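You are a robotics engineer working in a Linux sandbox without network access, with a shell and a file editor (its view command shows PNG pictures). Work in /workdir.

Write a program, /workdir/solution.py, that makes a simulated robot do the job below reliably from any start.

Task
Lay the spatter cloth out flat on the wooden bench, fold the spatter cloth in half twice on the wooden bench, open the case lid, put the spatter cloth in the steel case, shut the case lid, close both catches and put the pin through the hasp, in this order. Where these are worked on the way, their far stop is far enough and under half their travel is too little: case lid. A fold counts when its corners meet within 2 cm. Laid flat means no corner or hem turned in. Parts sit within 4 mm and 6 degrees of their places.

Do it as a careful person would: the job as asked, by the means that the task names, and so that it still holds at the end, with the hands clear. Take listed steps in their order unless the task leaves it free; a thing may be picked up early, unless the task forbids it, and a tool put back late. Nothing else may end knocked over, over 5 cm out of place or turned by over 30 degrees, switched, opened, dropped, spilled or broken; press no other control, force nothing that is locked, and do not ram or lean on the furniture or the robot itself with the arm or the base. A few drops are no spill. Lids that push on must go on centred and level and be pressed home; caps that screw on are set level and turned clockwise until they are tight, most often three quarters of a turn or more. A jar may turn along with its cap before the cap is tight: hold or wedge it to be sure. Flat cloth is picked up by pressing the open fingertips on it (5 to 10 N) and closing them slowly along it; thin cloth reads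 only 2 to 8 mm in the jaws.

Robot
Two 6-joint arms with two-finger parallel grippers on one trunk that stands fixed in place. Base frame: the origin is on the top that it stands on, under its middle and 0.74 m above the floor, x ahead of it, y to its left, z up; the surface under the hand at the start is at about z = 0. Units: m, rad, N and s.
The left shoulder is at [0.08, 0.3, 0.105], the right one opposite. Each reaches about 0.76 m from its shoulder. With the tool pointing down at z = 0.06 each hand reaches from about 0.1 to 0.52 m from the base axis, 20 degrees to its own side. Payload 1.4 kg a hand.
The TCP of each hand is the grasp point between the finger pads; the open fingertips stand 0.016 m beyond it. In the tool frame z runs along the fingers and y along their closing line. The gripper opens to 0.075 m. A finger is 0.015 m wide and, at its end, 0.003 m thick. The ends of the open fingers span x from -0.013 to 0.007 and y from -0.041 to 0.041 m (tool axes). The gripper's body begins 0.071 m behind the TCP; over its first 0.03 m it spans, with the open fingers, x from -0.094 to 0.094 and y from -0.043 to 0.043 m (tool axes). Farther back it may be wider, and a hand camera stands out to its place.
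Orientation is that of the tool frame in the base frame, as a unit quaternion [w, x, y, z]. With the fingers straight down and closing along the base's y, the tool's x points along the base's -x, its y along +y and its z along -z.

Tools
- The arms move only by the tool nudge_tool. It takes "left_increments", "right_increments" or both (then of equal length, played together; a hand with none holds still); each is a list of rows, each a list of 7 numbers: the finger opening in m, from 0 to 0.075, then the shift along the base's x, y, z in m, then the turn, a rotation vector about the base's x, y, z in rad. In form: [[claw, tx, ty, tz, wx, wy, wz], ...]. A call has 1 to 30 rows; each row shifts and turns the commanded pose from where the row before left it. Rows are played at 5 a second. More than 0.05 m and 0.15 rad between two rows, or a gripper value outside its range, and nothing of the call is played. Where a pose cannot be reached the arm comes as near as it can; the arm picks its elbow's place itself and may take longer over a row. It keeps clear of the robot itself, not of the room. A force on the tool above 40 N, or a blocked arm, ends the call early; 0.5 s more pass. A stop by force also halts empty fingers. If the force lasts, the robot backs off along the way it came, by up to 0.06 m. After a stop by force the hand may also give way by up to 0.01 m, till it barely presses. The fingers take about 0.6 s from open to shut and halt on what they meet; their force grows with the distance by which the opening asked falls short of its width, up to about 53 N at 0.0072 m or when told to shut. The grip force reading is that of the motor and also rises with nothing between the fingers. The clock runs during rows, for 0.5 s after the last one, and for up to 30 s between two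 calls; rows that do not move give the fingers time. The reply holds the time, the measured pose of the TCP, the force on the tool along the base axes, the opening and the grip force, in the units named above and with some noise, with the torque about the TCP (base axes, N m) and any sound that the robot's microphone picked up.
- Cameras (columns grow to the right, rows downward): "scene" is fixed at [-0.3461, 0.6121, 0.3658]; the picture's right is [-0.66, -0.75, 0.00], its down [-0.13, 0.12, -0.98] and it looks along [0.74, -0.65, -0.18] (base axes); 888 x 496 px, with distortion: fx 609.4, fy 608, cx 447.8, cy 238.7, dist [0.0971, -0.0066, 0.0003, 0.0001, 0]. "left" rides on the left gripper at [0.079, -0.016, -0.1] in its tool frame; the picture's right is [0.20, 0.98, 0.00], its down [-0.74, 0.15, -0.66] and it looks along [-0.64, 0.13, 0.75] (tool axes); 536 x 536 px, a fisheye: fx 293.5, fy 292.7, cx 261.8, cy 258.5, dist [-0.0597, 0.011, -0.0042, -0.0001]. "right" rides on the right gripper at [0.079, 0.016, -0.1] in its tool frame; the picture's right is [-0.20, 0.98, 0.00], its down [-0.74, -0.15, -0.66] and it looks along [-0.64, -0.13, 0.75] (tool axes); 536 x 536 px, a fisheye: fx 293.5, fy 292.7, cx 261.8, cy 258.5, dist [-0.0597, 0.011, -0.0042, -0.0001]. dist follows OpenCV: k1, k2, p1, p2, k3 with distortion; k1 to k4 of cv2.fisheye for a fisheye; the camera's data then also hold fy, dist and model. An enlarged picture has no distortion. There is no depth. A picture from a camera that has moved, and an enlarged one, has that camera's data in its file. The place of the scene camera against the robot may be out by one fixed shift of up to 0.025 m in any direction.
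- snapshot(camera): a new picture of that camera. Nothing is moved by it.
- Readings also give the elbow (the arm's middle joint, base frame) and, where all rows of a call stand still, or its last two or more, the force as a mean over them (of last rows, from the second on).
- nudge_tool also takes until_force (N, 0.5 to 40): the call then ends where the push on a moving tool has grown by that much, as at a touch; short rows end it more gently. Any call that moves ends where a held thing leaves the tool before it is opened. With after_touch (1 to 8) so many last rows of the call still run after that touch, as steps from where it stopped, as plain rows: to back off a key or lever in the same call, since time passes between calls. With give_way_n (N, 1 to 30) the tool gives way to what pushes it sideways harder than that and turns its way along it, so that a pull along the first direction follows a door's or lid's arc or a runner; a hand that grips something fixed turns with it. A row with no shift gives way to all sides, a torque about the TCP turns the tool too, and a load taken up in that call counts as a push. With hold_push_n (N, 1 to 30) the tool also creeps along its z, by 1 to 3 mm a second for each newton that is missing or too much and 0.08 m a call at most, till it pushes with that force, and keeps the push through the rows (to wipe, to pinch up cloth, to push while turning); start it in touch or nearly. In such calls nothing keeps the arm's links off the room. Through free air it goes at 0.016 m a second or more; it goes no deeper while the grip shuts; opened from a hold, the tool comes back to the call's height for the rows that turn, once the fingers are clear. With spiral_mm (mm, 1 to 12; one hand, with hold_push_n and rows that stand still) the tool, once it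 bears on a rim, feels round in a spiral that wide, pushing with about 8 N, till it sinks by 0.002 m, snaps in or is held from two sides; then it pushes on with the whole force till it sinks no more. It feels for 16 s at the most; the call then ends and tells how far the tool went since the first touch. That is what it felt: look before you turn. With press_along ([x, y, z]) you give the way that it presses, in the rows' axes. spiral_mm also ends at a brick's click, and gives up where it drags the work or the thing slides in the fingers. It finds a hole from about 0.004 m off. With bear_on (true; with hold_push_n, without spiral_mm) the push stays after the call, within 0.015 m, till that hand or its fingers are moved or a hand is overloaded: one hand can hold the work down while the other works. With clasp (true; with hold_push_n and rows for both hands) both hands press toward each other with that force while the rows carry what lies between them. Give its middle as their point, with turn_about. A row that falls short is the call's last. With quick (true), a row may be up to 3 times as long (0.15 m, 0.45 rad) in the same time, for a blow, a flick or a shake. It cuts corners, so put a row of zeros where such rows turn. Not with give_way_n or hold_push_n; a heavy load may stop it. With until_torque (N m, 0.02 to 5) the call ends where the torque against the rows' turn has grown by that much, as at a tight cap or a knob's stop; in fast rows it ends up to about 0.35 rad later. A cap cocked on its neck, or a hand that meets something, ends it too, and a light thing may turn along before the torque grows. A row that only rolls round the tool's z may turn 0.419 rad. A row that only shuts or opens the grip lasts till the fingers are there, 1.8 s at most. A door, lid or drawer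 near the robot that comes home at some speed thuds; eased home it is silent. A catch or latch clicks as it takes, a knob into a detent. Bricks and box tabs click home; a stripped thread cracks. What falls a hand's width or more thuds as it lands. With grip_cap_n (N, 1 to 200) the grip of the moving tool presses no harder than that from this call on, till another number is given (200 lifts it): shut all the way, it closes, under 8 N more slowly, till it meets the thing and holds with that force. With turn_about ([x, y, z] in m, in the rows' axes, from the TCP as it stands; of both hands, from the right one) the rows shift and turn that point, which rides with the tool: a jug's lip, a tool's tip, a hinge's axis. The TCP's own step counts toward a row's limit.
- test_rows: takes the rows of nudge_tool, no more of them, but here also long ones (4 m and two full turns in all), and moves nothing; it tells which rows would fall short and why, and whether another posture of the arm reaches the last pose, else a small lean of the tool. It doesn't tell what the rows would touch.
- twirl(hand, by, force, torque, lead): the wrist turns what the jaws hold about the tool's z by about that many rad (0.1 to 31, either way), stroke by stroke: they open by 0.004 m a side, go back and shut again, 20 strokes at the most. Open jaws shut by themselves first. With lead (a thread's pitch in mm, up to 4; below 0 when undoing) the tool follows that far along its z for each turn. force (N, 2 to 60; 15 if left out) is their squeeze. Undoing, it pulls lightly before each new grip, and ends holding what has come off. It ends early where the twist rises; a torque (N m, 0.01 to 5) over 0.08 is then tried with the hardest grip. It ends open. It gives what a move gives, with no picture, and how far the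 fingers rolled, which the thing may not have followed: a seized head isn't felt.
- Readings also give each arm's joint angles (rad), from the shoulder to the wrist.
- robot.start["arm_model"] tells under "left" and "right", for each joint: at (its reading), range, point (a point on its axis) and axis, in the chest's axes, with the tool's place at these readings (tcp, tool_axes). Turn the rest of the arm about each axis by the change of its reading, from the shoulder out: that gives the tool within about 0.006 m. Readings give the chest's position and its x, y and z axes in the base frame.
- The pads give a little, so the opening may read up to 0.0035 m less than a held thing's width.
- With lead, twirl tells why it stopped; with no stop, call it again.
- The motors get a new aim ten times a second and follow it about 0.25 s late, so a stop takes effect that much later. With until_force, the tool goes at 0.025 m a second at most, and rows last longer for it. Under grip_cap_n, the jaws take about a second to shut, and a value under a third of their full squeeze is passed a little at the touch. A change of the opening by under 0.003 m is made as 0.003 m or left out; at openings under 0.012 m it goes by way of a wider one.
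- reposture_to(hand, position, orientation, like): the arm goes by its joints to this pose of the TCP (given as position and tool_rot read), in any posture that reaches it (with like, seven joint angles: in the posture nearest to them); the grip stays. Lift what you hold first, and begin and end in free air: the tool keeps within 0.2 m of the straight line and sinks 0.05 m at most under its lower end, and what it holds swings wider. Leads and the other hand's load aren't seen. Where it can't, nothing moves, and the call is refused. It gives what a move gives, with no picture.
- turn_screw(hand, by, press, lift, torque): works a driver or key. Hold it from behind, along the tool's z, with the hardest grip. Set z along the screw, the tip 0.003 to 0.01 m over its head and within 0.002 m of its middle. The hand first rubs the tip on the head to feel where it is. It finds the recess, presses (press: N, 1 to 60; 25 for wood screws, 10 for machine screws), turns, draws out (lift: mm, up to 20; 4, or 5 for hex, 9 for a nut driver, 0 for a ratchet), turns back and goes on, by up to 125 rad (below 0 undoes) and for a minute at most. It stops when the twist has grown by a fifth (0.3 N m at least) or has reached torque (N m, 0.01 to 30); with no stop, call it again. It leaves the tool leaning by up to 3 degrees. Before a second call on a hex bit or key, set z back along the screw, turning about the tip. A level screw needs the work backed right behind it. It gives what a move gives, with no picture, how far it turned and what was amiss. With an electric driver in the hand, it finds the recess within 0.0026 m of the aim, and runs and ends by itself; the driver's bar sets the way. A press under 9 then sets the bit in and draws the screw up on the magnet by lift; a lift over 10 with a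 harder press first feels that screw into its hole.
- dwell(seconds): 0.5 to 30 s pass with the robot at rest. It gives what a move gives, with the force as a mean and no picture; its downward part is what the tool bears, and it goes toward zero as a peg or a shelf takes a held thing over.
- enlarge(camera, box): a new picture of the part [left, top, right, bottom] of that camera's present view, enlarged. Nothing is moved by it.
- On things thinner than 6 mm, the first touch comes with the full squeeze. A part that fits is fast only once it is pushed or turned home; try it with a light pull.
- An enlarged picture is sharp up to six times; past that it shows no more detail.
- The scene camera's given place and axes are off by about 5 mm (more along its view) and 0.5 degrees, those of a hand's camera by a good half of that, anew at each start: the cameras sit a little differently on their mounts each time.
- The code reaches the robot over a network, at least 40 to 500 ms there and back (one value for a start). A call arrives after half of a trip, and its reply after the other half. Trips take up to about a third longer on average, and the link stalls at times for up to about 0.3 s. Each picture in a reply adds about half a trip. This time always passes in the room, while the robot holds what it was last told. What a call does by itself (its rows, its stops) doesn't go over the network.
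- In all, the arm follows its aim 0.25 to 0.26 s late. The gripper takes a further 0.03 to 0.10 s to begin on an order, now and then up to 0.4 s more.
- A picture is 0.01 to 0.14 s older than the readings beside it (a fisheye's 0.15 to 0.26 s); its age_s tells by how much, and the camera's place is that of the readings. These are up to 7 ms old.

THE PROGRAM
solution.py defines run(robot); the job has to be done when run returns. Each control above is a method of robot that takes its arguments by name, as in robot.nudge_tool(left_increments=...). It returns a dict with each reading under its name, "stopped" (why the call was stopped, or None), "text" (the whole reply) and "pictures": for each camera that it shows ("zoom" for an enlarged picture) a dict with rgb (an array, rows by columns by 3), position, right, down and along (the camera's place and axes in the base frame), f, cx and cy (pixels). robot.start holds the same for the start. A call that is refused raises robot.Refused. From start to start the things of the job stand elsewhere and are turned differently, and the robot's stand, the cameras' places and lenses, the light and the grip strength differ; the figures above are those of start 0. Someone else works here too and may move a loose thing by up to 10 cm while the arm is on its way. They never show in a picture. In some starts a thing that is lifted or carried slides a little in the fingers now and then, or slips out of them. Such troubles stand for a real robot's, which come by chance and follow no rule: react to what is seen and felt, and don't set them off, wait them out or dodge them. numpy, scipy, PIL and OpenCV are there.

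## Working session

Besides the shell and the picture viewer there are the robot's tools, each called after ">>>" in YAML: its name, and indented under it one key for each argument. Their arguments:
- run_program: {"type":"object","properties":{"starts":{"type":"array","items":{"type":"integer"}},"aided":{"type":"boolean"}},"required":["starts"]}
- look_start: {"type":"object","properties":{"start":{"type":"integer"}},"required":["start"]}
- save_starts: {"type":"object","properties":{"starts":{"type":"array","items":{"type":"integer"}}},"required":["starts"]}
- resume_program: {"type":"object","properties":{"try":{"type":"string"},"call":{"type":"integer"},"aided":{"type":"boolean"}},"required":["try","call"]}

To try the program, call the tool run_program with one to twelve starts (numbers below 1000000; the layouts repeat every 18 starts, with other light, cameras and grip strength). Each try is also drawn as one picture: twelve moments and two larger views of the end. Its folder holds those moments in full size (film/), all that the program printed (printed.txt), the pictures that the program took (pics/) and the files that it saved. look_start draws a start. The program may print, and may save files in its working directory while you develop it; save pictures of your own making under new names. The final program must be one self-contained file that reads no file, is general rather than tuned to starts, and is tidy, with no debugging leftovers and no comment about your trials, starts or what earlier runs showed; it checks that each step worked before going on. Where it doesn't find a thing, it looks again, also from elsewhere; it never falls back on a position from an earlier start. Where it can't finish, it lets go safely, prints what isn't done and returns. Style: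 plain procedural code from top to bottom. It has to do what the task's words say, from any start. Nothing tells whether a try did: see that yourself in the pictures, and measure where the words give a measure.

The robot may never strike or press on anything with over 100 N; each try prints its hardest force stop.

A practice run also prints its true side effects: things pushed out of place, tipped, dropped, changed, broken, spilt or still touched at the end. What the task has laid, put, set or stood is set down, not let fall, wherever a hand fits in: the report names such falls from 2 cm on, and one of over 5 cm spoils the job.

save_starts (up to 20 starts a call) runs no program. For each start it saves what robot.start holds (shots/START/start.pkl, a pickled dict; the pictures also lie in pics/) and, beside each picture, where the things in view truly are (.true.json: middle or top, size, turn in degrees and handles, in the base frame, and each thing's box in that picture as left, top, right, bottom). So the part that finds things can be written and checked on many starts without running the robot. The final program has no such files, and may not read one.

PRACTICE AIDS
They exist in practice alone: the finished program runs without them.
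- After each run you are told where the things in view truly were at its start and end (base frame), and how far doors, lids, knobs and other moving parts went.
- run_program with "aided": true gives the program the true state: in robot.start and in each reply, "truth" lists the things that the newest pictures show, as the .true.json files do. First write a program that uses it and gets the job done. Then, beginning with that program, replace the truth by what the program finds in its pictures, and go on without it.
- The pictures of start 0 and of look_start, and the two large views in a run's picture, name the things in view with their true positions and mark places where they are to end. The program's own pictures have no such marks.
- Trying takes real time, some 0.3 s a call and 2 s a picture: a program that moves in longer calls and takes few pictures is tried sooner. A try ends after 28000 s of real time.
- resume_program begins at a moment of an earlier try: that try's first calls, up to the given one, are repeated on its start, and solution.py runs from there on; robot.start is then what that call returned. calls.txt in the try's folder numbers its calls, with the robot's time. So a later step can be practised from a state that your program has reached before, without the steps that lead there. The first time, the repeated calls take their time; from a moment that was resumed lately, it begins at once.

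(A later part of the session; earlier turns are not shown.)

View /workdir/dev/a.png

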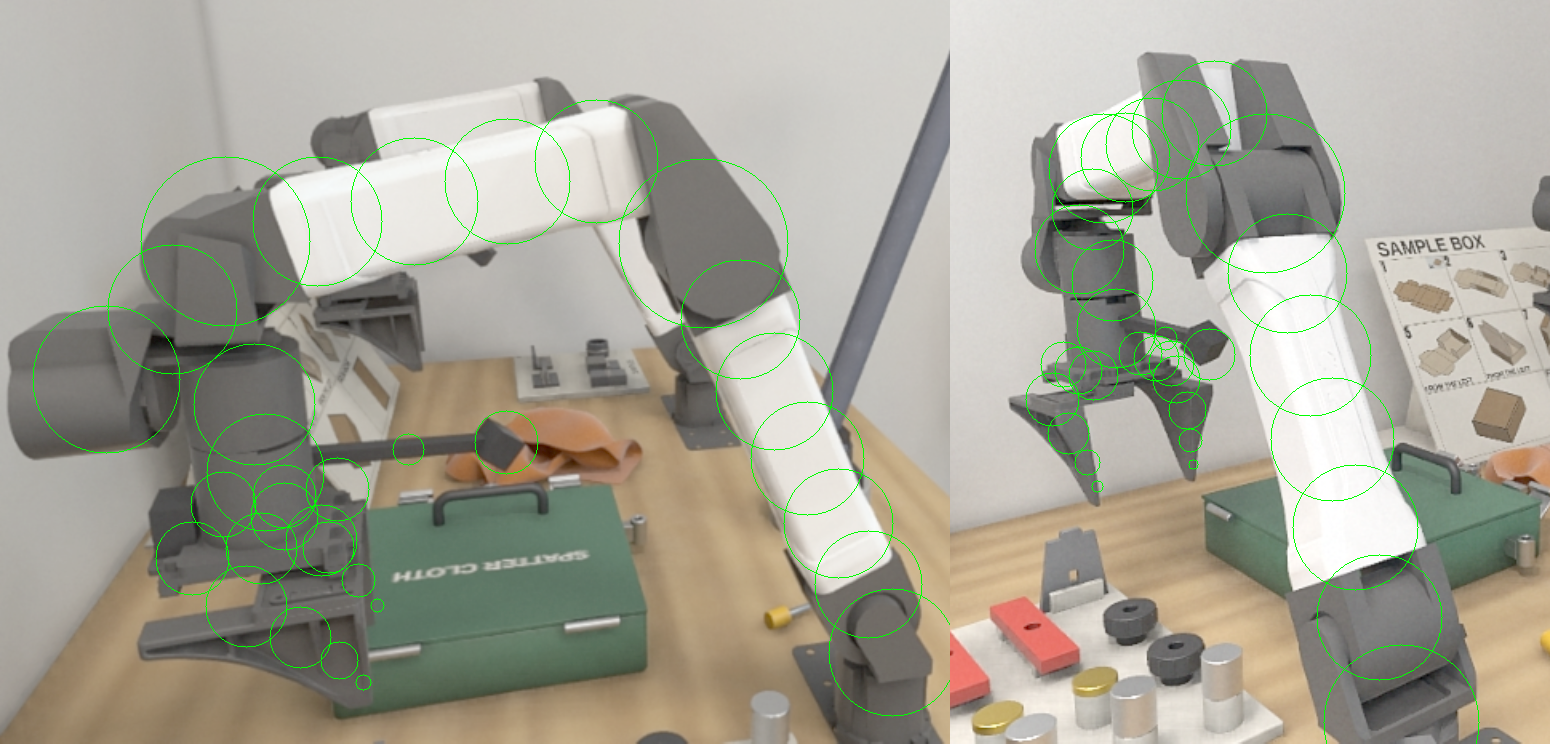

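```bash
cd /workdir; ls; ls dev runs; wc -l dev/*.py
```

```text
dev
pics
runs
shots
solution.py
start0
dev:
a.png
al.py
b.png
ba.py
ba0.pkl
ba2.pkl
ba7.pkl
body.py
cal.pkl
e1.py
e2.py
e3.py
fit.py
fit2.py
fit3.py
kin.py
lib0.py
lib1.py
lib2.py
m0.png
m2.png
mk.py
mont.py
sfm.py
sfm0.pkl
sfm2.pkl
sfm7.pkl
tie.py
tie0.pkl
tie2.pkl
tie7.pkl
vis0.py

runs:
002_start9
003_start0
004_start0
005_start0
005_start2
005_start7
007_start0
007_start2
007_start7
   20 dev/al.py
   36 dev/ba.py
   14 dev/body.py
   23 dev/e1.py
   29 dev/e2.py
   29 dev/e3.py
   32 dev/fit.py
   27 dev/fit2.py
   26 dev/fit3.py
   29 dev/kin.py
   50 dev/lib0.py
   67 dev/lib1.py
  111 dev/lib2.py
    6 dev/mk.py
   16 dev/mont.py
   71 dev/sfm.py
   61 dev/tie.py
   36 dev/vis0.py
  683 total
```

```bash
cd /workdir/dev; cat lib0.py vis0.py lib2.py mk.py al.py
```

```text
import time, pickle
import numpy as np, cv2
from scipy.spatial.transform import Rotation as Rot

SIDE = {'left': 1.0, 'right': -1.0}
Q_LOW = np.array([-2.583, -1.536, 0.035, -1.536, -1.536, -2.059])
Q_HIGH = np.array([3.019, 2.059, 3.054, 1.536, 1.536, 2.059])
DOWN = np.diag([-1.0, 1.0, -1.0])
CAM_P = {h: np.array([0.079, -0.0163*s, -0.1002]) for h, s in SIDE.items()}
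def rx(a): return Rot.from_rotvec([a,0,0]).as_matrix()
def ry(a): return Rot.from_rotvec([0,a,0]).as_matrix()
def rz(a): return Rot.from_rotvec([0,0,a]).as_matrix()
def unit(v):
    v=np.asarray(v,float); return v/(np.linalg.norm(v)+1e-12)
def cam_R(h):
    s=SIDE[h]; al=unit([-0.643,0.133*s,0.754]); r=unit([0.203*s,0.979,0]); r=unit(r-al*(r@al))
    return np.column_stack([r,np.cross(al,r),al])
def ik(hand,p,R):
    """plain angles: base yaw, shoulder, elbow, wrist pitch, wrist swing, roll; None if out of reach"""
    w=p-0.044*R[:,0]-0.1663*R[:,2]-np.array([0.06,0.3*SIDE[hand],0.105])
    q1=np.arctan2(w[1],w[0])
    M=rz(-q1)@R
    phi=np.arctan2(M[0,2],M[2,2]); q5=-np.arcsin(np.clip(M[1,2],-1,1)); q6=np.arctan2(M[1,0],M[1,1])
    if phi<-1.0: phi+=2*np.pi
    u=np.hypot(w[0],w[1])-0.02-0.074*np.sin(phi); v=w[2]-0.074*np.cos(phi)
    a,b,off=0.264,np.hypot(0.06,0.245),np.arctan2(0.06,0.245)
    c=(u*u+v*v-a*a-b*b)/(2*a*b)
    if abs(c)>1: return None
    e=np.arccos(c)
    q2=np.arctan2(u,v)-np.arctan2(b*np.sin(e),a+b*np.cos(e))
    q3=e+off
    return np.array([q1,q2,q3,phi-q2-q3,q5,q6])
def fk(hand,q,pts=False):
    o=np.array([0.06,0.3*SIDE[hand],0.105]); R=rz(q[0]); s=o+R@[0.02,0,0]
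    R=R@ry(q[1]); e=s+R@[0,0,0.264]
    R=R@ry(q[2]); w1=e+R@[-0.06,0,0.245]
    R=R@ry(q[3]); w2=w1+R@[0,0,0.074]
    R=R@rx(q[4])@rz(q[5]); p=w2+R@[0.044,0,0.1663]
    return (p,R,[s,e,w1,w2]) if pts else (p,R)
def plain(hand,j):
    s=-SIDE[hand]
    return np.array([s*j[0],j[1],j[3],j[4],s*(j[5]-np.pi/2),s*j[6]])
def margin(hand,p,R):
    q=ik(hand,p,R)
    if q is None: return -1.0
    lo=Q_LOW.copy(); lo[0]=-2.5; lo[2]=0.45
    return min((q-lo).min(),(Q_HIGH-q).min())
def pose(r,hand):
    q=r[hand+'_tool_rot']
    return np.array(r[hand+'_position'],float),Rot.from_quat([q[1],q[2],q[3],q[0]]).as_matrix()

def cam_axes(c): return np.column_stack([c['right'],c['down'],c['along']])
def to_pixels(c,X):
    """camera-frame points -> pixels"""
    X=np.asarray(X,float)
    if c.get('model')=='fisheye':
        r=np.hypot(X[...,0],X[...,1])+1e-12; t=np.arctan2(r,X[...,2]); k=c['dist']; t2=t*t
        s=t*(1+t2*(k[0]+t2*(k[1]+t2*(k[2]+t2*k[3]))))/r
        u,v=X[...,0]*s,X[...,1]*s
    else:
        z=np.maximum(X[...,2],1e-6); u,v=X[...,0]/z,X[...,1]/z
        if 'dist' in c:
            k=c['dist']; r2=u*u+v*v; s=1+r2*(k[0]+r2*(k[1]+r2*k[4]))
            u,v=u*s+2*k[2]*u*v+k[3]*(r2+2*u*u),v*s+k[2]*(r2+2*v*v)+2*k[3]*u*v
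    return np.stack([c['cx']+c['f']*u,c['cy']+c.get('fy',c['f'])*v],-1)
def project(c,P): return to_pixels(c,(np.asarray(P,float)-c['position'])@cam_axes(c))
def cam_rays(c,uv):
    uv=np.asarray(uv,float); x=(uv[...,0]-c['cx'])/c['f']; y=(uv[...,1]-c['cy'])/c.get('fy',c['f'])
    if c.get('model')=='fisheye':
        d=np.hypot(x,y)+1e-12; t=d.copy(); k=c['dist']
        for _ in range(10):
            t2=t*t; t=np.minimum(d/(1+t2*(k[0]+t2*(k[1]+t2*(k[2]+t2*k[3])))),1.5)
        return np.stack([x/d*np.sin(t),y/d*np.sin(t),np.cos(t)],-1)
    if 'dist' in c:
        k=c['dist']; x0,y0=x,y
        for _ in range(10):
            r2=x*x+y*y; s=1+r2*(k[0]+r2*(k[1]+r2*k[4])); x,y=x0/s,y0/s
    v=np.stack([x,y,np.ones_like(x)],-1); return v/np.linalg.norm(v,axis=-1,keepdims=True)
def rays(c,uv): return cam_rays(c,uv)@cam_axes(c).T
def on_plane(c,uv,z):
    d=rays(c,uv); return c['position']+d*((z-c['position'][2])/d[...,2])[...,None]
def ortho(c,img,x0,x1,y0,y1,z,res=0.001):
    """rows: x descending, cols: y descending (as seen from the robot)"""
    X,Y=np.meshgrid(np.arange(x1,x0,-res),np.arange(y1,y0,-res),indexing='ij')
    uv=project(c,np.stack([X,Y,np.full_like(X,z)],-1)).astype(np.float32)
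    return cv2.remap(img,uv[...,0],uv[...,1],cv2.INTER_LINEAR)

class S: pass
LOG=[]; TXT=[]
def note(*a):
    TXT.append(f'[{S.calls} t={S.r["clock"]:.0f} w={time.time()-S.t0:.0f}] '+' '.join(str(np.round(x,4).tolist()) if isinstance(x,np.ndarray) else (f'{x:.4g}' if isinstance(x,float) else str(x)) for x in a))
def keep(r,tag=''):
    S.calls+=1
    if 'clock' in r: S.r=r
    if r.get('truth'): S.truth={t['name']:t for t in r['truth'][::-1]}
    d={k:v for k,v in r.items() if k!='pictures'}
    d['pictures']={c:{k:v for k,v in p.items() if k!='rgb'} for c,p in r.get('pictures',{}).items()}
    d['tag']=tag; d['cmd']=dict(S.cmd)
    LOG.append(d); return r
def begin(robot,cal):
    S.robot=robot; S.r=robot.start; S.calls=0
    S.cmd={h:pose(robot.start,h) for h in SIDE}
    S.grip={h:robot.start[h+'_grip_width'] for h in SIDE}
    S.t0=time.time(); S.cal={h:np.array(cal[h]) for h in SIDE}
    S.truth={t['name']:t for t in robot.start.get('truth',[])[::-1]}
    S.aim={h:tool(h) for h in SIDE}
def joints(h): return plain(h,S.r[h+'_joint angles'])
def tool(h):
    p,R=fk(h,joints(h)+S.cal[h][:6]); return p+S.cal[h][6:9],R
def q_for(h,p,R):
    q=ik(h,np.asarray(p,float)-S.cal[h][6:9],R); return q-S.cal[h][:6]
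def delta(a,b): return np.r_[b[0]-a[0],Rot.from_matrix(b[1]@a[1].T).as_rotvec()]
def play(paths,tag='',**kw):
    """paths: hand -> list of (grip, command pose)"""
    n=len(next(iter(paths.values())))
    for i in range(0,n,30):
        args={}
        for h,path in paths.items():
            rows=[]
            for g,c in path[i:i+30]:
                rows.append([float(min(0.075,max(0,g))),*map(float,delta(S.cmd[h],c))]); S.cmd[h]=c; S.grip[h]=g
            args[h+'_increments']=rows
        r=keep(S.robot.nudge_tool(**args,**kw),tag)
        for h in paths:
            note(tag,h,'at',tool(h)[0],'lag',(delta(S.cmd[h],pose(r,h))[:3]*1000).round(1),'F',r[h+'_force'],'w',r[h+'_grip_width'],r[h+'_grip_force'],r['stopped'] or '',*[l for l in r['text'].split('\n') if not l.startswith(('left','right','chest','clock'))])
        if r['stopped']:
            for h in paths: S.cmd[h]=pose(r,h); S.aim[h]=tool(h)
            break
    return r
def blend(a,b,s):
    d=delta(a,b); return a[0]+d[:3]*s,Rot.from_rotvec(d[3:]*s).as_matrix()@a[1]
def move(goals,step=0.03,joint=False,grip=None,tag='',still=0,n=1,**kw):
    """goals: hand -> list of true poses"""
    paths={h:[] for h in goals}; last={h:S.cmd[h] for h in goals}
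    for k in range(len(next(iter(goals.values())))):
        qs={h:q_for(h,*goals[h][k]) for h in goals}; m=n
        while True:
            seg={}
            for h in goals:
                if joint:
                    q0=ik(h,*last[h]); seg[h]=[fk(h,q0+(qs[h]-q0)*s) for s in np.arange(m+1)/m]
                else: seg[h]=[blend(last[h],fk(h,qs[h]),s) for s in np.arange(m+1)/m]
            d=np.array([delta(a,b) for h in goals for a,b in zip(seg[h],seg[h][1:])])
            over=max(np.linalg.norm(d[:,:3],axis=1).max()/step,np.linalg.norm(d[:,3:],axis=1).max()/0.14)
            if over<=1: break
            m=max(m+1,int(m*over))
        for h in goals:
            paths[h]+=[(S.grip[h] if grip is None else grip,c) for c in seg[h][1:]]; last[h]=seg[h][-1]
    for h in goals:
        paths[h]+=[paths[h][-1]]*still; S.aim[h]=(np.array(goals[h][-1][0],float),goals[h][-1][1])
    return play(paths,tag,**kw)
def go(h,p,R=None,**kw): return move({h:[(np.array(p,float),S.aim[h][1] if R is None else R)]},**kw)
def trim(hands,tol=0.0012,tries=3):
    for _ in range(tries):
        paths={}
        for h in hands:
            d=delta(tool(h),S.aim[h])
            if np.linalg.norm(d[:3])>tol: paths[h]=[(S.grip[h],(S.cmd[h][0]+d[:3],S.cmd[h][1]))]
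        if not paths: return
        play(paths,'trim')
def fingers(hands,widths,tag='grip',**kw):
    return play({h:[(w,S.cmd[h]) for w in widths] for h in hands},tag,**kw)
def look(h,tag=''):
    r=keep(S.robot.snapshot(camera=h),tag); c=dict(r['pictures'][h])
    if h in SIDE:
        p,R=tool(h); y=S.cal[h]; Rc=R@Rot.from_rotvec(y[12:15]).as_matrix()@cam_R(h)
        c.update(position=p+R@(CAM_P[h]+y[9:12]),right=Rc[:,0],down=Rc[:,1],along=Rc[:,2])
    LOG[-1].update(rgb=c['rgb'],cam=h,pictures={h:{k:v for k,v in c.items() if k!='rgb'}})
    t=S.truth.get('spatter cloth')
    note('look',h,tag,*((t['own_corners'],t['lies_open'],t['top_z']) if t else ()))
    return c
def dump():
    pickle.dump(LOG,open('log.pkl','wb')); open('log.txt','w').write('\n'.join(TXT)+'\n')
def hand_R(yaw,lean=0.0,toward=None):
    """tool down, finger closing line along base y turned by yaw; fingers leaning toward the heading `toward`"""
    toward=yaw if toward is None else toward
    return Rot.from_rotvec(lean*np.array([np.sin(toward),-np.cos(toward),0])).as_matrix()@rz(yaw)@DOWN
TIP=np.array([0.003,0,0.016])
def at_tip(p,R): return np.asarray(p,float)-R@TIP,R
def view_pose(hand,target,dist,up=0.42,want=None,zmin=0.12):
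    v=cam_R(hand)@np.array([0,-np.sin(up),np.cos(up)])
    best=None
    for tilt in np.radians([0,8,16,24,32,40,50]):
        if best and tilt>best[0]: break
        for az in np.radians(np.arange(0,360,20) if tilt else [0]):
            d=np.array([np.sin(tilt)*np.cos(az),np.sin(tilt)*np.sin(az),-np.cos(tilt)])
            R0=Rot.align_vectors([d],[v])[0].as_matrix()
            for R in (Rot.from_rotvec(d*np.radians(np.arange(0,360,10))[:,None])).as_matrix()@R0:
                p=np.array(target)-d*dist-R@CAM_P[hand]
                if p[2]<zmin or margin(hand,p,R)<0.1: continue
                q=ik(hand,p,R)
                c=tilt+0.05*abs(q[5])+0.05*abs(q[4])
                if best is None or c<best[0]: best=(c,p,R,tilt)
    return best[1:3] if best else view_pose(hand,target,dist-0.02,up,want,zmin)
def run(robot):
    try: main(robot)
    finally: dump()
import sys,pickle,json,numpy as np
cal=pickle.load(open('/workdir/dev/cal.pkl','rb'))
key={s:pickle.load(open(f'/workdir/shots/{s}/start.pkl','rb'))['pictures']['scene']['position'].tolist() for s in cal}
src=''.join(open(f'/workdir/dev/{f}.py').read() for f in sys.argv[1:])
src+=f"\nCAL={cal!r}\nKEY={key!r}\ndef which(robot):\n    p=robot.start['pictures']['scene']['position']\n    return min(KEY,key=lambda s:np.linalg.norm(p-KEY[s]))\n"
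open('/workdir/solution.py','w').write(src)
import sys,glob,json,os
sys.path.insert(0,'/workdir/dev')
for f in ('lib0','vis0'): exec(open(f'/workdir/dev/{f}.py').read())
from mont import mont
np.set_printoptions(suppress=True,precision=4,linewidth=170)
def rdir(n): return sorted(glob.glob(f'/workdir/runs/{int(n):03d}_*'))[0]
def loadlog(n): return pickle.load(open((n if isinstance(n,str) else rdir(n))+'/log.pkl','rb'))
def shots(L):
    out=[]
    for d in L:
        if 'rgb' in d:
            c=dict(d['pictures'][d['cam']]); c['rgb']=d['rgb']; c['name']=d['cam']; c['r']=d; out.append(c)
    return out
def shots(L):
    out=[]; last=None
    for d in L:
        if 'left_position' in d: last=d
        if 'rgb' in d:
            c=dict(d['pictures'][d['cam']]); c['rgb']=d['rgb']; c['name']=d['cam']; c['r']=last; c['truth']=d.get('truth'); c['tag']=d['tag']; out.append(c)
    return out
```

```bash
cd /workdir/dev; cat e3.py body.py tie.py ba.py sfm.py mont.py; cat e2.py
```

```text
def pinch(h,p,R,width=0.035,push=7):
    go(h,*at_tip([p[0],p[1],0.07],R),joint=True,grip=width,tag='above')
    go(h,*at_tip([p[0],p[1],0.012],R),tag='near',step=0.02); trim([h]); look(h,'before')
    go(h,*at_tip([p[0],p[1],0.004],R),tag='low')
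    fingers([h],[width]*5,'press',hold_push_n=push); look(h,'pressed')
    fingers([h],list(np.linspace(width,0,10))+[0,0],'close',hold_push_n=push); look(h,'shut')
def main(robot):
    s=which(robot); begin(robot,CAL[s])
    C=np.array(S.truth['case lid']['pivot'])-[0,0.115,0.05]
    c=np.array(S.truth['spatter cloth']['own_corners']); m=np.array(S.truth['spatter cloth']['centre'])
    # left watches from the side
    Rl=hand_R(-1.35,0.55)
    go('left',[0.22,C[1]+0.0,0.22],Rl,joint=True,tag='watch'); look('left')
    k=3 if s!=2 else 1
    d=unit((m-c[k])*[1,1,0]); p=c[k]+d*0.025
    az=np.arctan2(p[1]+0.3,p[0]-0.06)
    yaw=np.arctan2(d[1],d[0])+(np.pi/2 if s==0 else 0); yaw=(yaw-az+np.pi/2)%np.pi-np.pi/2+az
    R=hand_R(yaw)
    go('right',S.aim['right'][0]+[-0.08,0,0.03],tag='back')
    pinch('right',p,R)
    go('right',*at_tip([p[0],p[1],0.05],R),tag='lift',step=0.015); look('right','lift')
    go('right',*at_tip([C[0]-0.05,C[1]-0.33,0.14],hand_R(0,0.15)),tag='lift',step=0.02); look('right','lift'); look('left')
    go('right',*at_tip([C[0]-0.05,C[1]-0.33,0.3],hand_R(0,0.9)),tag='lift',step=0.02); look('left')
    go('right',*at_tip([C[0]-0.05,C[1]-0.33,0.45],hand_R(0,1.4)),tag='lift',step=0.02,still=5); look('left'); look('right'); look('scene')
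    move({'right':[at_tip([C[0]-0.17,C[1]-0.23,0.42],hand_R(0.3,1.5)),at_tip([C[0]-0.14,C[1]-0.25,0.3],hand_R(0.2,1.0)),at_tip([C[0]-0.05,C[1]-0.33,0.14],hand_R(0,0.2)),at_tip([C[0]+0.09,C[1]-0.45,0.015],hand_R(0))]},step=0.02,tag='lay')
    look('left')
    fingers(['right'],[0.04,0.04,0.04]); go('right',S.aim['right'][0]+[-0.03,0,0.1],grip=0.075)
    go('right',*view_pose('right',C+[-0.04,-0.34,0],0.38),joint=True); look('right')

def body(hand,p,R,q,grip):
    """spheres (x, y, z, radius) that cover the arm"""
    _,_,(s,e,w1,w2)=fk(hand,q,True)
    h=grip/2; y=CAM_P[hand][1]
    T=np.array([[x,sg*(h+d),z,r] for sg in (1,-1) for x,d,z,r in ((-0.002,0.002,0.006,0.005),(-0.012,0.005,-0.012,0.011),(-0.028,0.012,-0.034,0.017),(-0.05,0.014,-0.058,0.022))]
      +[[x,yy,-0.08,0.02] for x in (-0.076,-0.044,-0.015) for yy in (-0.032,0.032)]
      +[[-0.044,0,-0.11,0.034],[-0.044,0,-0.15,0.034],[0.03,y/2,-0.11,0.01],[0.085,y,-0.104,0.02]])
    out=[np.c_[p+T[:,:3]@R.T,T[:,3]]]
    F=rz(q[0])@ry(q[1]+q[2]+q[3])
    out.append([[*(w2+F@[-0.065,0,-0.005]),0.04],[*(w2+F@[-0.03,0,-0.04]),0.035],[*w1,0.045],[*e,0.05]])
    F=rz(q[0])@ry(q[1]+q[2])
    out.append([[*(e+F@[-0.06,0,t]),0.035] for t in (0.05,0.1,0.15,0.2)]+[[*(s+(e-s)*t),0.037] for t in (0,0.2,0.4,0.6,0.8)]+[[0.06,0.3*SIDE[hand],0.05,0.045]])
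    return np.vstack(out)
exec(open('/workdir/dev/al.py').read())
from scipy.optimize import least_squares
from scipy.ndimage import map_coordinates
def green(rgb):
    f=rgb.astype(np.float32); return (f[...,1]-f[...,0])/(f.sum(-1)/3+20)
def plane_fit(x):
    rng=np.random.default_rng(0); best=None
    for _ in range(300):
        a=x[rng.choice(len(x),3,replace=False)]; n=unit(np.cross(a[1]-a[0],a[2]-a[0])); i=abs((x-a[0])@n)<0.0006
        if best is None or i.sum()>best.sum(): best=i
    m=x[best].mean(0); n=np.linalg.svd(x[best]-m)[2][2]; return m,n*np.sign(n[2]),best.sum()
for s in sys.argv[1:]:
    cs,P,R,X,K,C=pickle.load(open(f'/workdir/dev/ba{s}.pkl','rb'))
    M=pickle.load(open(f'/workdir/dev/sfm{s}.pkl','rb'))[5]
    ims=shots(loadlog(f'/workdir/runs/005_start{s}'))
    for c,i,p,r in zip(cs,ims,P,R): c.update(rgb=i['rgb'],position=p,right=r[:,0],down=r[:,1],along=r[:,2]); c['g']=green(c['rgb'])
    # lid edges: params: centre(3), rotvec(3), hx, hy
    x=np.r_[C+[0,0,0.054],0,0,0,0.112,0.112]
    t=X[K==0]; t=t[(abs(t[:,0]-C[0])<0.08)&(abs(t[:,1]-C[1]-0.02)<0.03)]; x[:3]=np.median(t,0)-[0,0.015,0]
    def pts(x,e,u):
        n=np.array([[1,0,0],[-1,0,0],[0,1,0],[0,-1,0]])[e]; tg=np.abs(n[:,[1,0,2]])
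        G=Rot.from_rotvec(x[3:6]).as_matrix(); h=np.array([x[7],x[7],0])
        return x[:3]+(n*h+tg*h*u[:,None])@G.T,n@G.T,tg@G.T
    for rng_px in (12,8,4,3):
        O=[]
        for ci,c in enumerate(cs):
            e=np.repeat(np.arange(4),20); u=np.tile(np.linspace(-.95,.95,20),4)
            p,n,tg=pts(x,e,u); far=((c['position']-p)*n).sum(1)<-0.02
            a=project(c,p); d=project(c,p+tg*1e-3)-a; nn=np.stack([d[:,1],-d[:,0]],1); nn/=np.linalg.norm(nn,axis=1)[:,None]
            nn*=np.sign(((project(c,p+n*1e-3)-a)*nn).sum(1))[:,None]
            ss=np.arange(-rng_px-2,rng_px+2.01,0.25); q=a[:,None]+nn[:,None]*ss[None,:,None]
            f=c['rgb'].astype(np.float32); g=f[...,1]-f[...,0]
            v=map_coordinates(g,[q[...,1],q[...,0]],order=1); mk=map_coordinates(M[c['name']].astype(float),[q[...,1],q[...,0]],order=0).min(1)>0
            for k in np.nonzero(far&mk)[0]:
                i0,i1=v[k,:4].mean(),v[k,-4:].mean()
                if i0<15 or i1>-12: continue
                O.append((ci,e[k],u[k],*(a[k]+nn[k]*(ss[0]+0.25*(np.clip((v[k]-i1)/(i0-i1),0,1).sum()-0.5))),*nn[k]))
        O=np.array(O)
        def res(x):
            p,_,_=pts(x,O[:,1].astype(int),O[:,2]); r=np.zeros(len(O))
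            for ci,c in enumerate(cs):
                i=O[:,0]==ci; r[i]=((project(c,p[i])-O[i,3:5])*O[i,5:7]).sum(1)
            return r
        f=least_squares(res,x,loss='soft_l1',f_scale=0.3); x=f.x
    G=Rot.from_rotvec(x[3:6]).as_matrix()
    print(s,'lid',x[:3]-C,np.degrees(x[3:6]),x[6:],'n',len(O),'med',np.median(abs(f.fun)),'text',np.median((t-x[:3])@G,0))
    pickle.dump(x,open(f'/workdir/dev/tie{s}.pkl','wb'))
    # mosaic
    for c in cs:
        r=G.T@cam_axes(c); c.update(position=G.T@(c['position']-x[:3]),right=r[:,0],down=r[:,1],along=r[:,2])
    if 0:
      out=[]
      for z in (0,-0.054):
        st=[]
        for c in cs:
            if c['position'][2]<0.13: continue
            b=(-0.16,0.14,-0.19,0.14,z,0.0004) if z==0 else (-0.48,0.27,-0.62,0.205,z,0.001)
            o=ortho(c,c['rgb'][...,::-1].copy(),*b).astype(np.float32); m=ortho(c,M[c['name']].astype(np.uint8)*255,*b)>250
            o[~m]=np.nan; st.append(o[:750,:825].astype(np.float16))
        out.append(np.nan_to_num(np.nanmedian(np.array(st),0)).astype(np.uint8))
      cv2.imwrite(f'/workdir/dev/m{s}.png',np.hstack(out))
exec(open('/workdir/dev/al.py').read())
from scipy.optimize import least_squares
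import scipy.sparse as sp
def skew(v):
    z=np.zeros(v.shape[:-1]); return np.stack([np.stack([z,-v[...,2],v[...,1]],-1),np.stack([v[...,2],z,-v[...,0]],-1),np.stack([-v[...,1],v[...,0],z],-1)],-2)
def ba(cs,obs,X,iters=25):
    I=obs[:,0].astype(int); J=obs[:,1].astype(int); n=len(cs); m=len(X)
    b=np.zeros((len(obs),3))
    for i,c in enumerate(cs): b[I==i]=cam_rays(c,obs[I==i,2:])
    e1=np.cross(b,[0,1,0.01]); e1/=np.linalg.norm(e1,axis=1)[:,None]; E=np.stack([e1,np.cross(b,e1)],1)
    P=np.array([c['position'] for c in cs]); R=Rot.from_matrix([cam_axes(c) for c in cs]).as_matrix(); P0=P.copy(); R0=R.copy(); X=X.copy(); X0=X.copy()
    for it in range(iters):
        d=X[J]-P[I]; L=np.linalg.norm(d,axis=1); u=d/L[:,None]
        Ew=E@R[I].transpose(0,2,1)
        r=(Ew@u[...,None])[...,0]*293
        JX=Ew@(np.eye(3)-u[:,:,None]*u[:,None,:])/L[:,None,None]*293
        JC=np.concatenate([-JX,Ew@skew(u)*293],2)
        sig=max(0.4,20*0.6**it); w=1/(1+(r**2).sum(1)/sig**2)/0.3**2
        U=np.zeros((n,6,6)); np.add.at(U,I,w[:,None,None]*JC.transpose(0,2,1)@JC)
        V=np.zeros((m,3,3)); np.add.at(V,J,w[:,None,None]*JX.transpose(0,2,1)@JX); V+=np.eye(3)/0.3**2
        gc=np.zeros((n,6)); np.add.at(gc,I,w[:,None]*(JC.transpose(0,2,1)@r[...,None])[...,0])
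        gx=np.zeros((m,3)); np.add.at(gx,J,w[:,None]*(JX.transpose(0,2,1)@r[...,None])[...,0]); gx+=(X-X0)/0.3**2
        pw=np.array([1/0.02**2]*3+[1/0.1**2]*3); U+=np.diag(pw); gc+=pw*np.hstack([P-P0,Rot.from_matrix(R@R0.transpose(0,2,1)).as_rotvec()])
        W=np.zeros((n,m,6,3)); W[I,J]=w[:,None,None]*JC.transpose(0,2,1)@JX
        Vi=np.linalg.inv(V); Y=(W@Vi).transpose(0,2,1,3).reshape(6*n,3*m); Wm=W.transpose(0,2,1,3).reshape(6*n,3*m)
        Sx=sp.block_diag(U).toarray()-Y@Wm.T
        dc=-np.linalg.solve(Sx,gc.ravel()-Y@gx.ravel())
        dx=-(Vi@(gx+(Wm.T@dc).reshape(m,3))[...,None])[...,0]; dc=dc.reshape(n,6)
        P+=dc[:,:3]; R=Rot.from_rotvec(dc[:,3:]).as_matrix()@R; X+=dx
    print('median px',np.median(np.linalg.norm(r,axis=1)),'inl',(np.linalg.norm(r,axis=1)<1).mean())
    return P,R,X
if __name__=='__main__':
  for s in sys.argv[1:]:
    cs,obs,X,K,C,M=pickle.load(open(f'/workdir/dev/sfm{s}.pkl','rb'))
    P,R,X=ba(cs,obs,X)
    pickle.dump((cs,P,R,X,K,C),open(f'/workdir/dev/ba{s}.pkl','wb'))
exec(open('/workdir/dev/al.py').read())
from scipy.optimize import least_squares
from scipy.sparse import lil_matrix
def gripmask(cs):
    g=np.array([cv2.cvtColor(c['rgb'],cv2.COLOR_RGB2GRAY) for c in cs]).astype(np.float32)
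    m=(np.percentile(g,80,axis=0)<105).astype(np.uint8)
    return cv2.dilate(m,np.ones((7,7),np.uint8))==0
def features(c,mask,C):
    # SIFT on several rectified planes
    out=[]; sift=cv2.SIFT_create(contrastThreshold=0.02)
    g=cv2.cvtColor(c['rgb'],cv2.COLOR_RGB2GRAY)
    sl=unit([0.15,0,0.265])
    planes=[(C+[-0.13,-0.18,0.055],[1,0,0],[0,1,0],0.26,0.32),(C+[-0.5,-0.7,0.01],[1,0,0],[0,1,0],0.8,1.4),(C+[0.12,-0.65,0],sl,[0,1,0],0.34,0.5),(C+[0.15,0.27,0],sl,[0,1,0],0.34,0.55)]
    for k,(o,a,b,la,lb) in enumerate(planes):
        res=0.0008 if k!=1 else 0.001
        A,B=np.meshgrid(np.arange(0,la,res),np.arange(0,lb,res),indexing='ij')
        P=o+A[...,None]*np.array(a)+B[...,None]*np.array(b)
        uv=project(c,P).astype(np.float32)
        im=cv2.remap(g,uv[...,0],uv[...,1],cv2.INTER_CUBIC)
        m=cv2.remap(mask.astype(np.uint8),uv[...,0],uv[...,1],cv2.INTER_NEAREST)
        d=P-c['position']; n=np.cross(a,b); dist=np.linalg.norm(d,axis=-1)
        m&=((np.abs(d@n)/dist>0.35)&(dist<0.7)).astype(np.uint8)
        m=cv2.erode(m,np.ones((13,13),np.uint8))
        kp=sift.detect(im,m); seen=set(); kp2=[]
        for p in kp:
            key=(round(p.pt[0]),round(p.pt[1]))
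            if key in seen or p.size>25: continue
            seen.add(key); p.angle=0; kp2.append(p)
        if not kp2: out.append(None); continue
        kp2,de=sift.compute(im,kp2)
        pt=np.array([p.pt for p in kp2])-0.25
        P=o+pt[:,1:2]*res*np.array(a)+pt[:,0:1]*res*np.array(b)
        out.append((P,project(c,P),de))
    return out
def tracks(cs,F):
    par={}
    def find(x):
        while par.setdefault(x,x)!=x: par[x]=par[par[x]]; x=par[x]
        return x
    bf=cv2.BFMatcher()
    for i in range(len(cs)):
        for j in range(i):
            for k in range(4):
                a,b=F[i][k],F[j][k]
                if a is None or b is None or len(a[0])<5 or len(b[0])<5: continue
                ms=[m for m,n in bf.knnMatch(a[2],b[2],k=2) if m.distance<0.7*n.distance and np.linalg.norm(a[0][m.queryIdx]-b[0][m.trainIdx])<0.12]
                if len(ms)<8: continue
                ua=cam_rays(cs[i],a[1][[m.queryIdx for m in ms]]); ub=cam_rays(cs[j],b[1][[m.trainIdx for m in ms]])
                H,inl=cv2.findHomography(ua[:,:2]/ua[:,2:],ub[:,:2]/ub[:,2:],cv2.RANSAC,0.008)
                if inl is None or inl.sum()<8: continue
                for m,o in zip(ms,inl.ravel()):
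                    if o: par[find((i,k,m.queryIdx))]=find((j,k,m.trainIdx))
    G={}
    for x in list(par): G.setdefault(find(x),[]).append(x)
    obs=[]; X=[]; K=[]
    for g in G.values():
        if len(g)<3 or len(set(x[0] for x in g))<len(g): continue
        for i,k,n in g: obs.append((i,len(X),*F[i][k][1][n]))
        X.append(np.mean([F[i][k][0][n] for i,k,n in g],0)); K.append(g[0][1])
    return np.array(obs),np.array(X),np.array(K)
if __name__=='__main__':
    for s in sys.argv[1:]:
        L=loadlog(f'/workdir/runs/005_start{s}'); cs=shots(L)
        T=[t for d in L for t in d.get('truth',[]) if t['name']=='case lid'][0]
        C=np.array(T['pivot'])-[0,0.115,0.05]
        M={h:gripmask([c for c in cs if c['name']==h]) for h in SIDE}
        F=[features(c,M[c['name']],C) for c in cs]
        obs,X,K=tracks(cs,F)
        print(s,len(X),np.bincount(K),np.bincount(obs[:,0].astype(int)))
        for c in cs: c.pop('rgb'); c['r'].pop('rgb')
        pickle.dump((cs,obs,X,K,C,M),open(f'/workdir/dev/sfm{s}.pkl','wb'))
import sys,cv2,numpy as np
def mont(ims,cols,out,scale=1.0):
    h=max(i.shape[0] for i in ims); w=max(i.shape[1] for i in ims)
    rows=(len(ims)+cols-1)//cols
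    M=np.zeros((rows*h,cols*w,3),np.uint8)
    for k,i in enumerate(ims):
        M[k//cols*h:k//cols*h+i.shape[0],k%cols*w:k%cols*w+i.shape[1]]=i
    if scale!=1: M=cv2.resize(M,None,fx=scale,fy=scale,interpolation=cv2.INTER_AREA)
    cv2.imwrite(out,M)
if __name__=='__main__':
    out=sys.argv[1]; cols=int(sys.argv[2]); sc=float(sys.argv[3])
    ims=[]
    for f in sys.argv[4:]:
        i=cv2.imread(f); 
        cv2.putText(i,f[-34:],(3,18),0,0.55,(0,0,0),3); cv2.putText(i,f[-34:],(3,18),0,0.55,(0,255,255),1); ims.append(i)
    mont(ims,cols,out,sc)

def run(robot):
    begin(robot)
    T={}
    for t in robot.start['truth']: T.setdefault(t['name'],t)
    C=np.array(T['case lid']['pivot'])-[0,0.115,0.05]
    corners=np.array([C+[a*0.112,b*0.112,0.055] for a in (-1,1) for b in (-1,1)])
    rng=np.random.default_rng(1)
    for hand in ('right','left'):
        c0=dict(robot.start['pictures'][hand]); poses=[]
        while len(poses)<22:
            q=rng.uniform([-0.1,-0.7,0.6,0.3,-0.9,-1.9],[1.3,1.2,2.3,1.45,0.9,1.9]); q[0]*=-SIDE[hand]
            p,R,pts=fk(hand,q,True); cp=p+R@CAM_P[hand]
            if p[2]<0.125 or cp[2]<0.15 or R[2,2]>-0.6 or p[0]<0.15 or p[0]>C[0]+0.1 or pts[3][0]>C[0]+0.12 or SIDE[hand]*p[1]<-0.12 or SIDE[hand]*cp[1]<-0.13 or SIDE[hand]*pts[3][1]<-0.08: continue
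            Rc=R@cam_R(hand); c0.update(position=cp,right=Rc[:,0],down=Rc[:,1],along=Rc[:,2])
            uv=project(c0,corners)
            ok=(np.hypot(uv[:,0]-262,uv[:,1]-258)<280)&(uv[:,1]>0)&(uv[:,1]<330)&(uv[:,0]>0)&(uv[:,0]<536)
            if ok.sum()<4 or uv[:,1].mean()>200: continue
            poses.append((q,p,R))
        while poses:
            q0=ik(hand,*S.cmd[hand])
            k=int(np.argmin([np.abs(x[0]-q0).max() for x in poses])); q,p,R=poses.pop(k)
            path=[fk(hand,q0+(q-q0)*s) for s in np.linspace(0,1,12)]
            if min(x[0][2] for x in path)<0.105: continue
            go_joint(hand,p,R,tag='view')
            play(hand,[[0.075,0,0,0,0,0,0]],tag='still')
            snap(hand)
        go_joint(hand,np.array([0.25,0.33*SIDE[hand],0.16]),DOWN,tag='home')
    dump()
```

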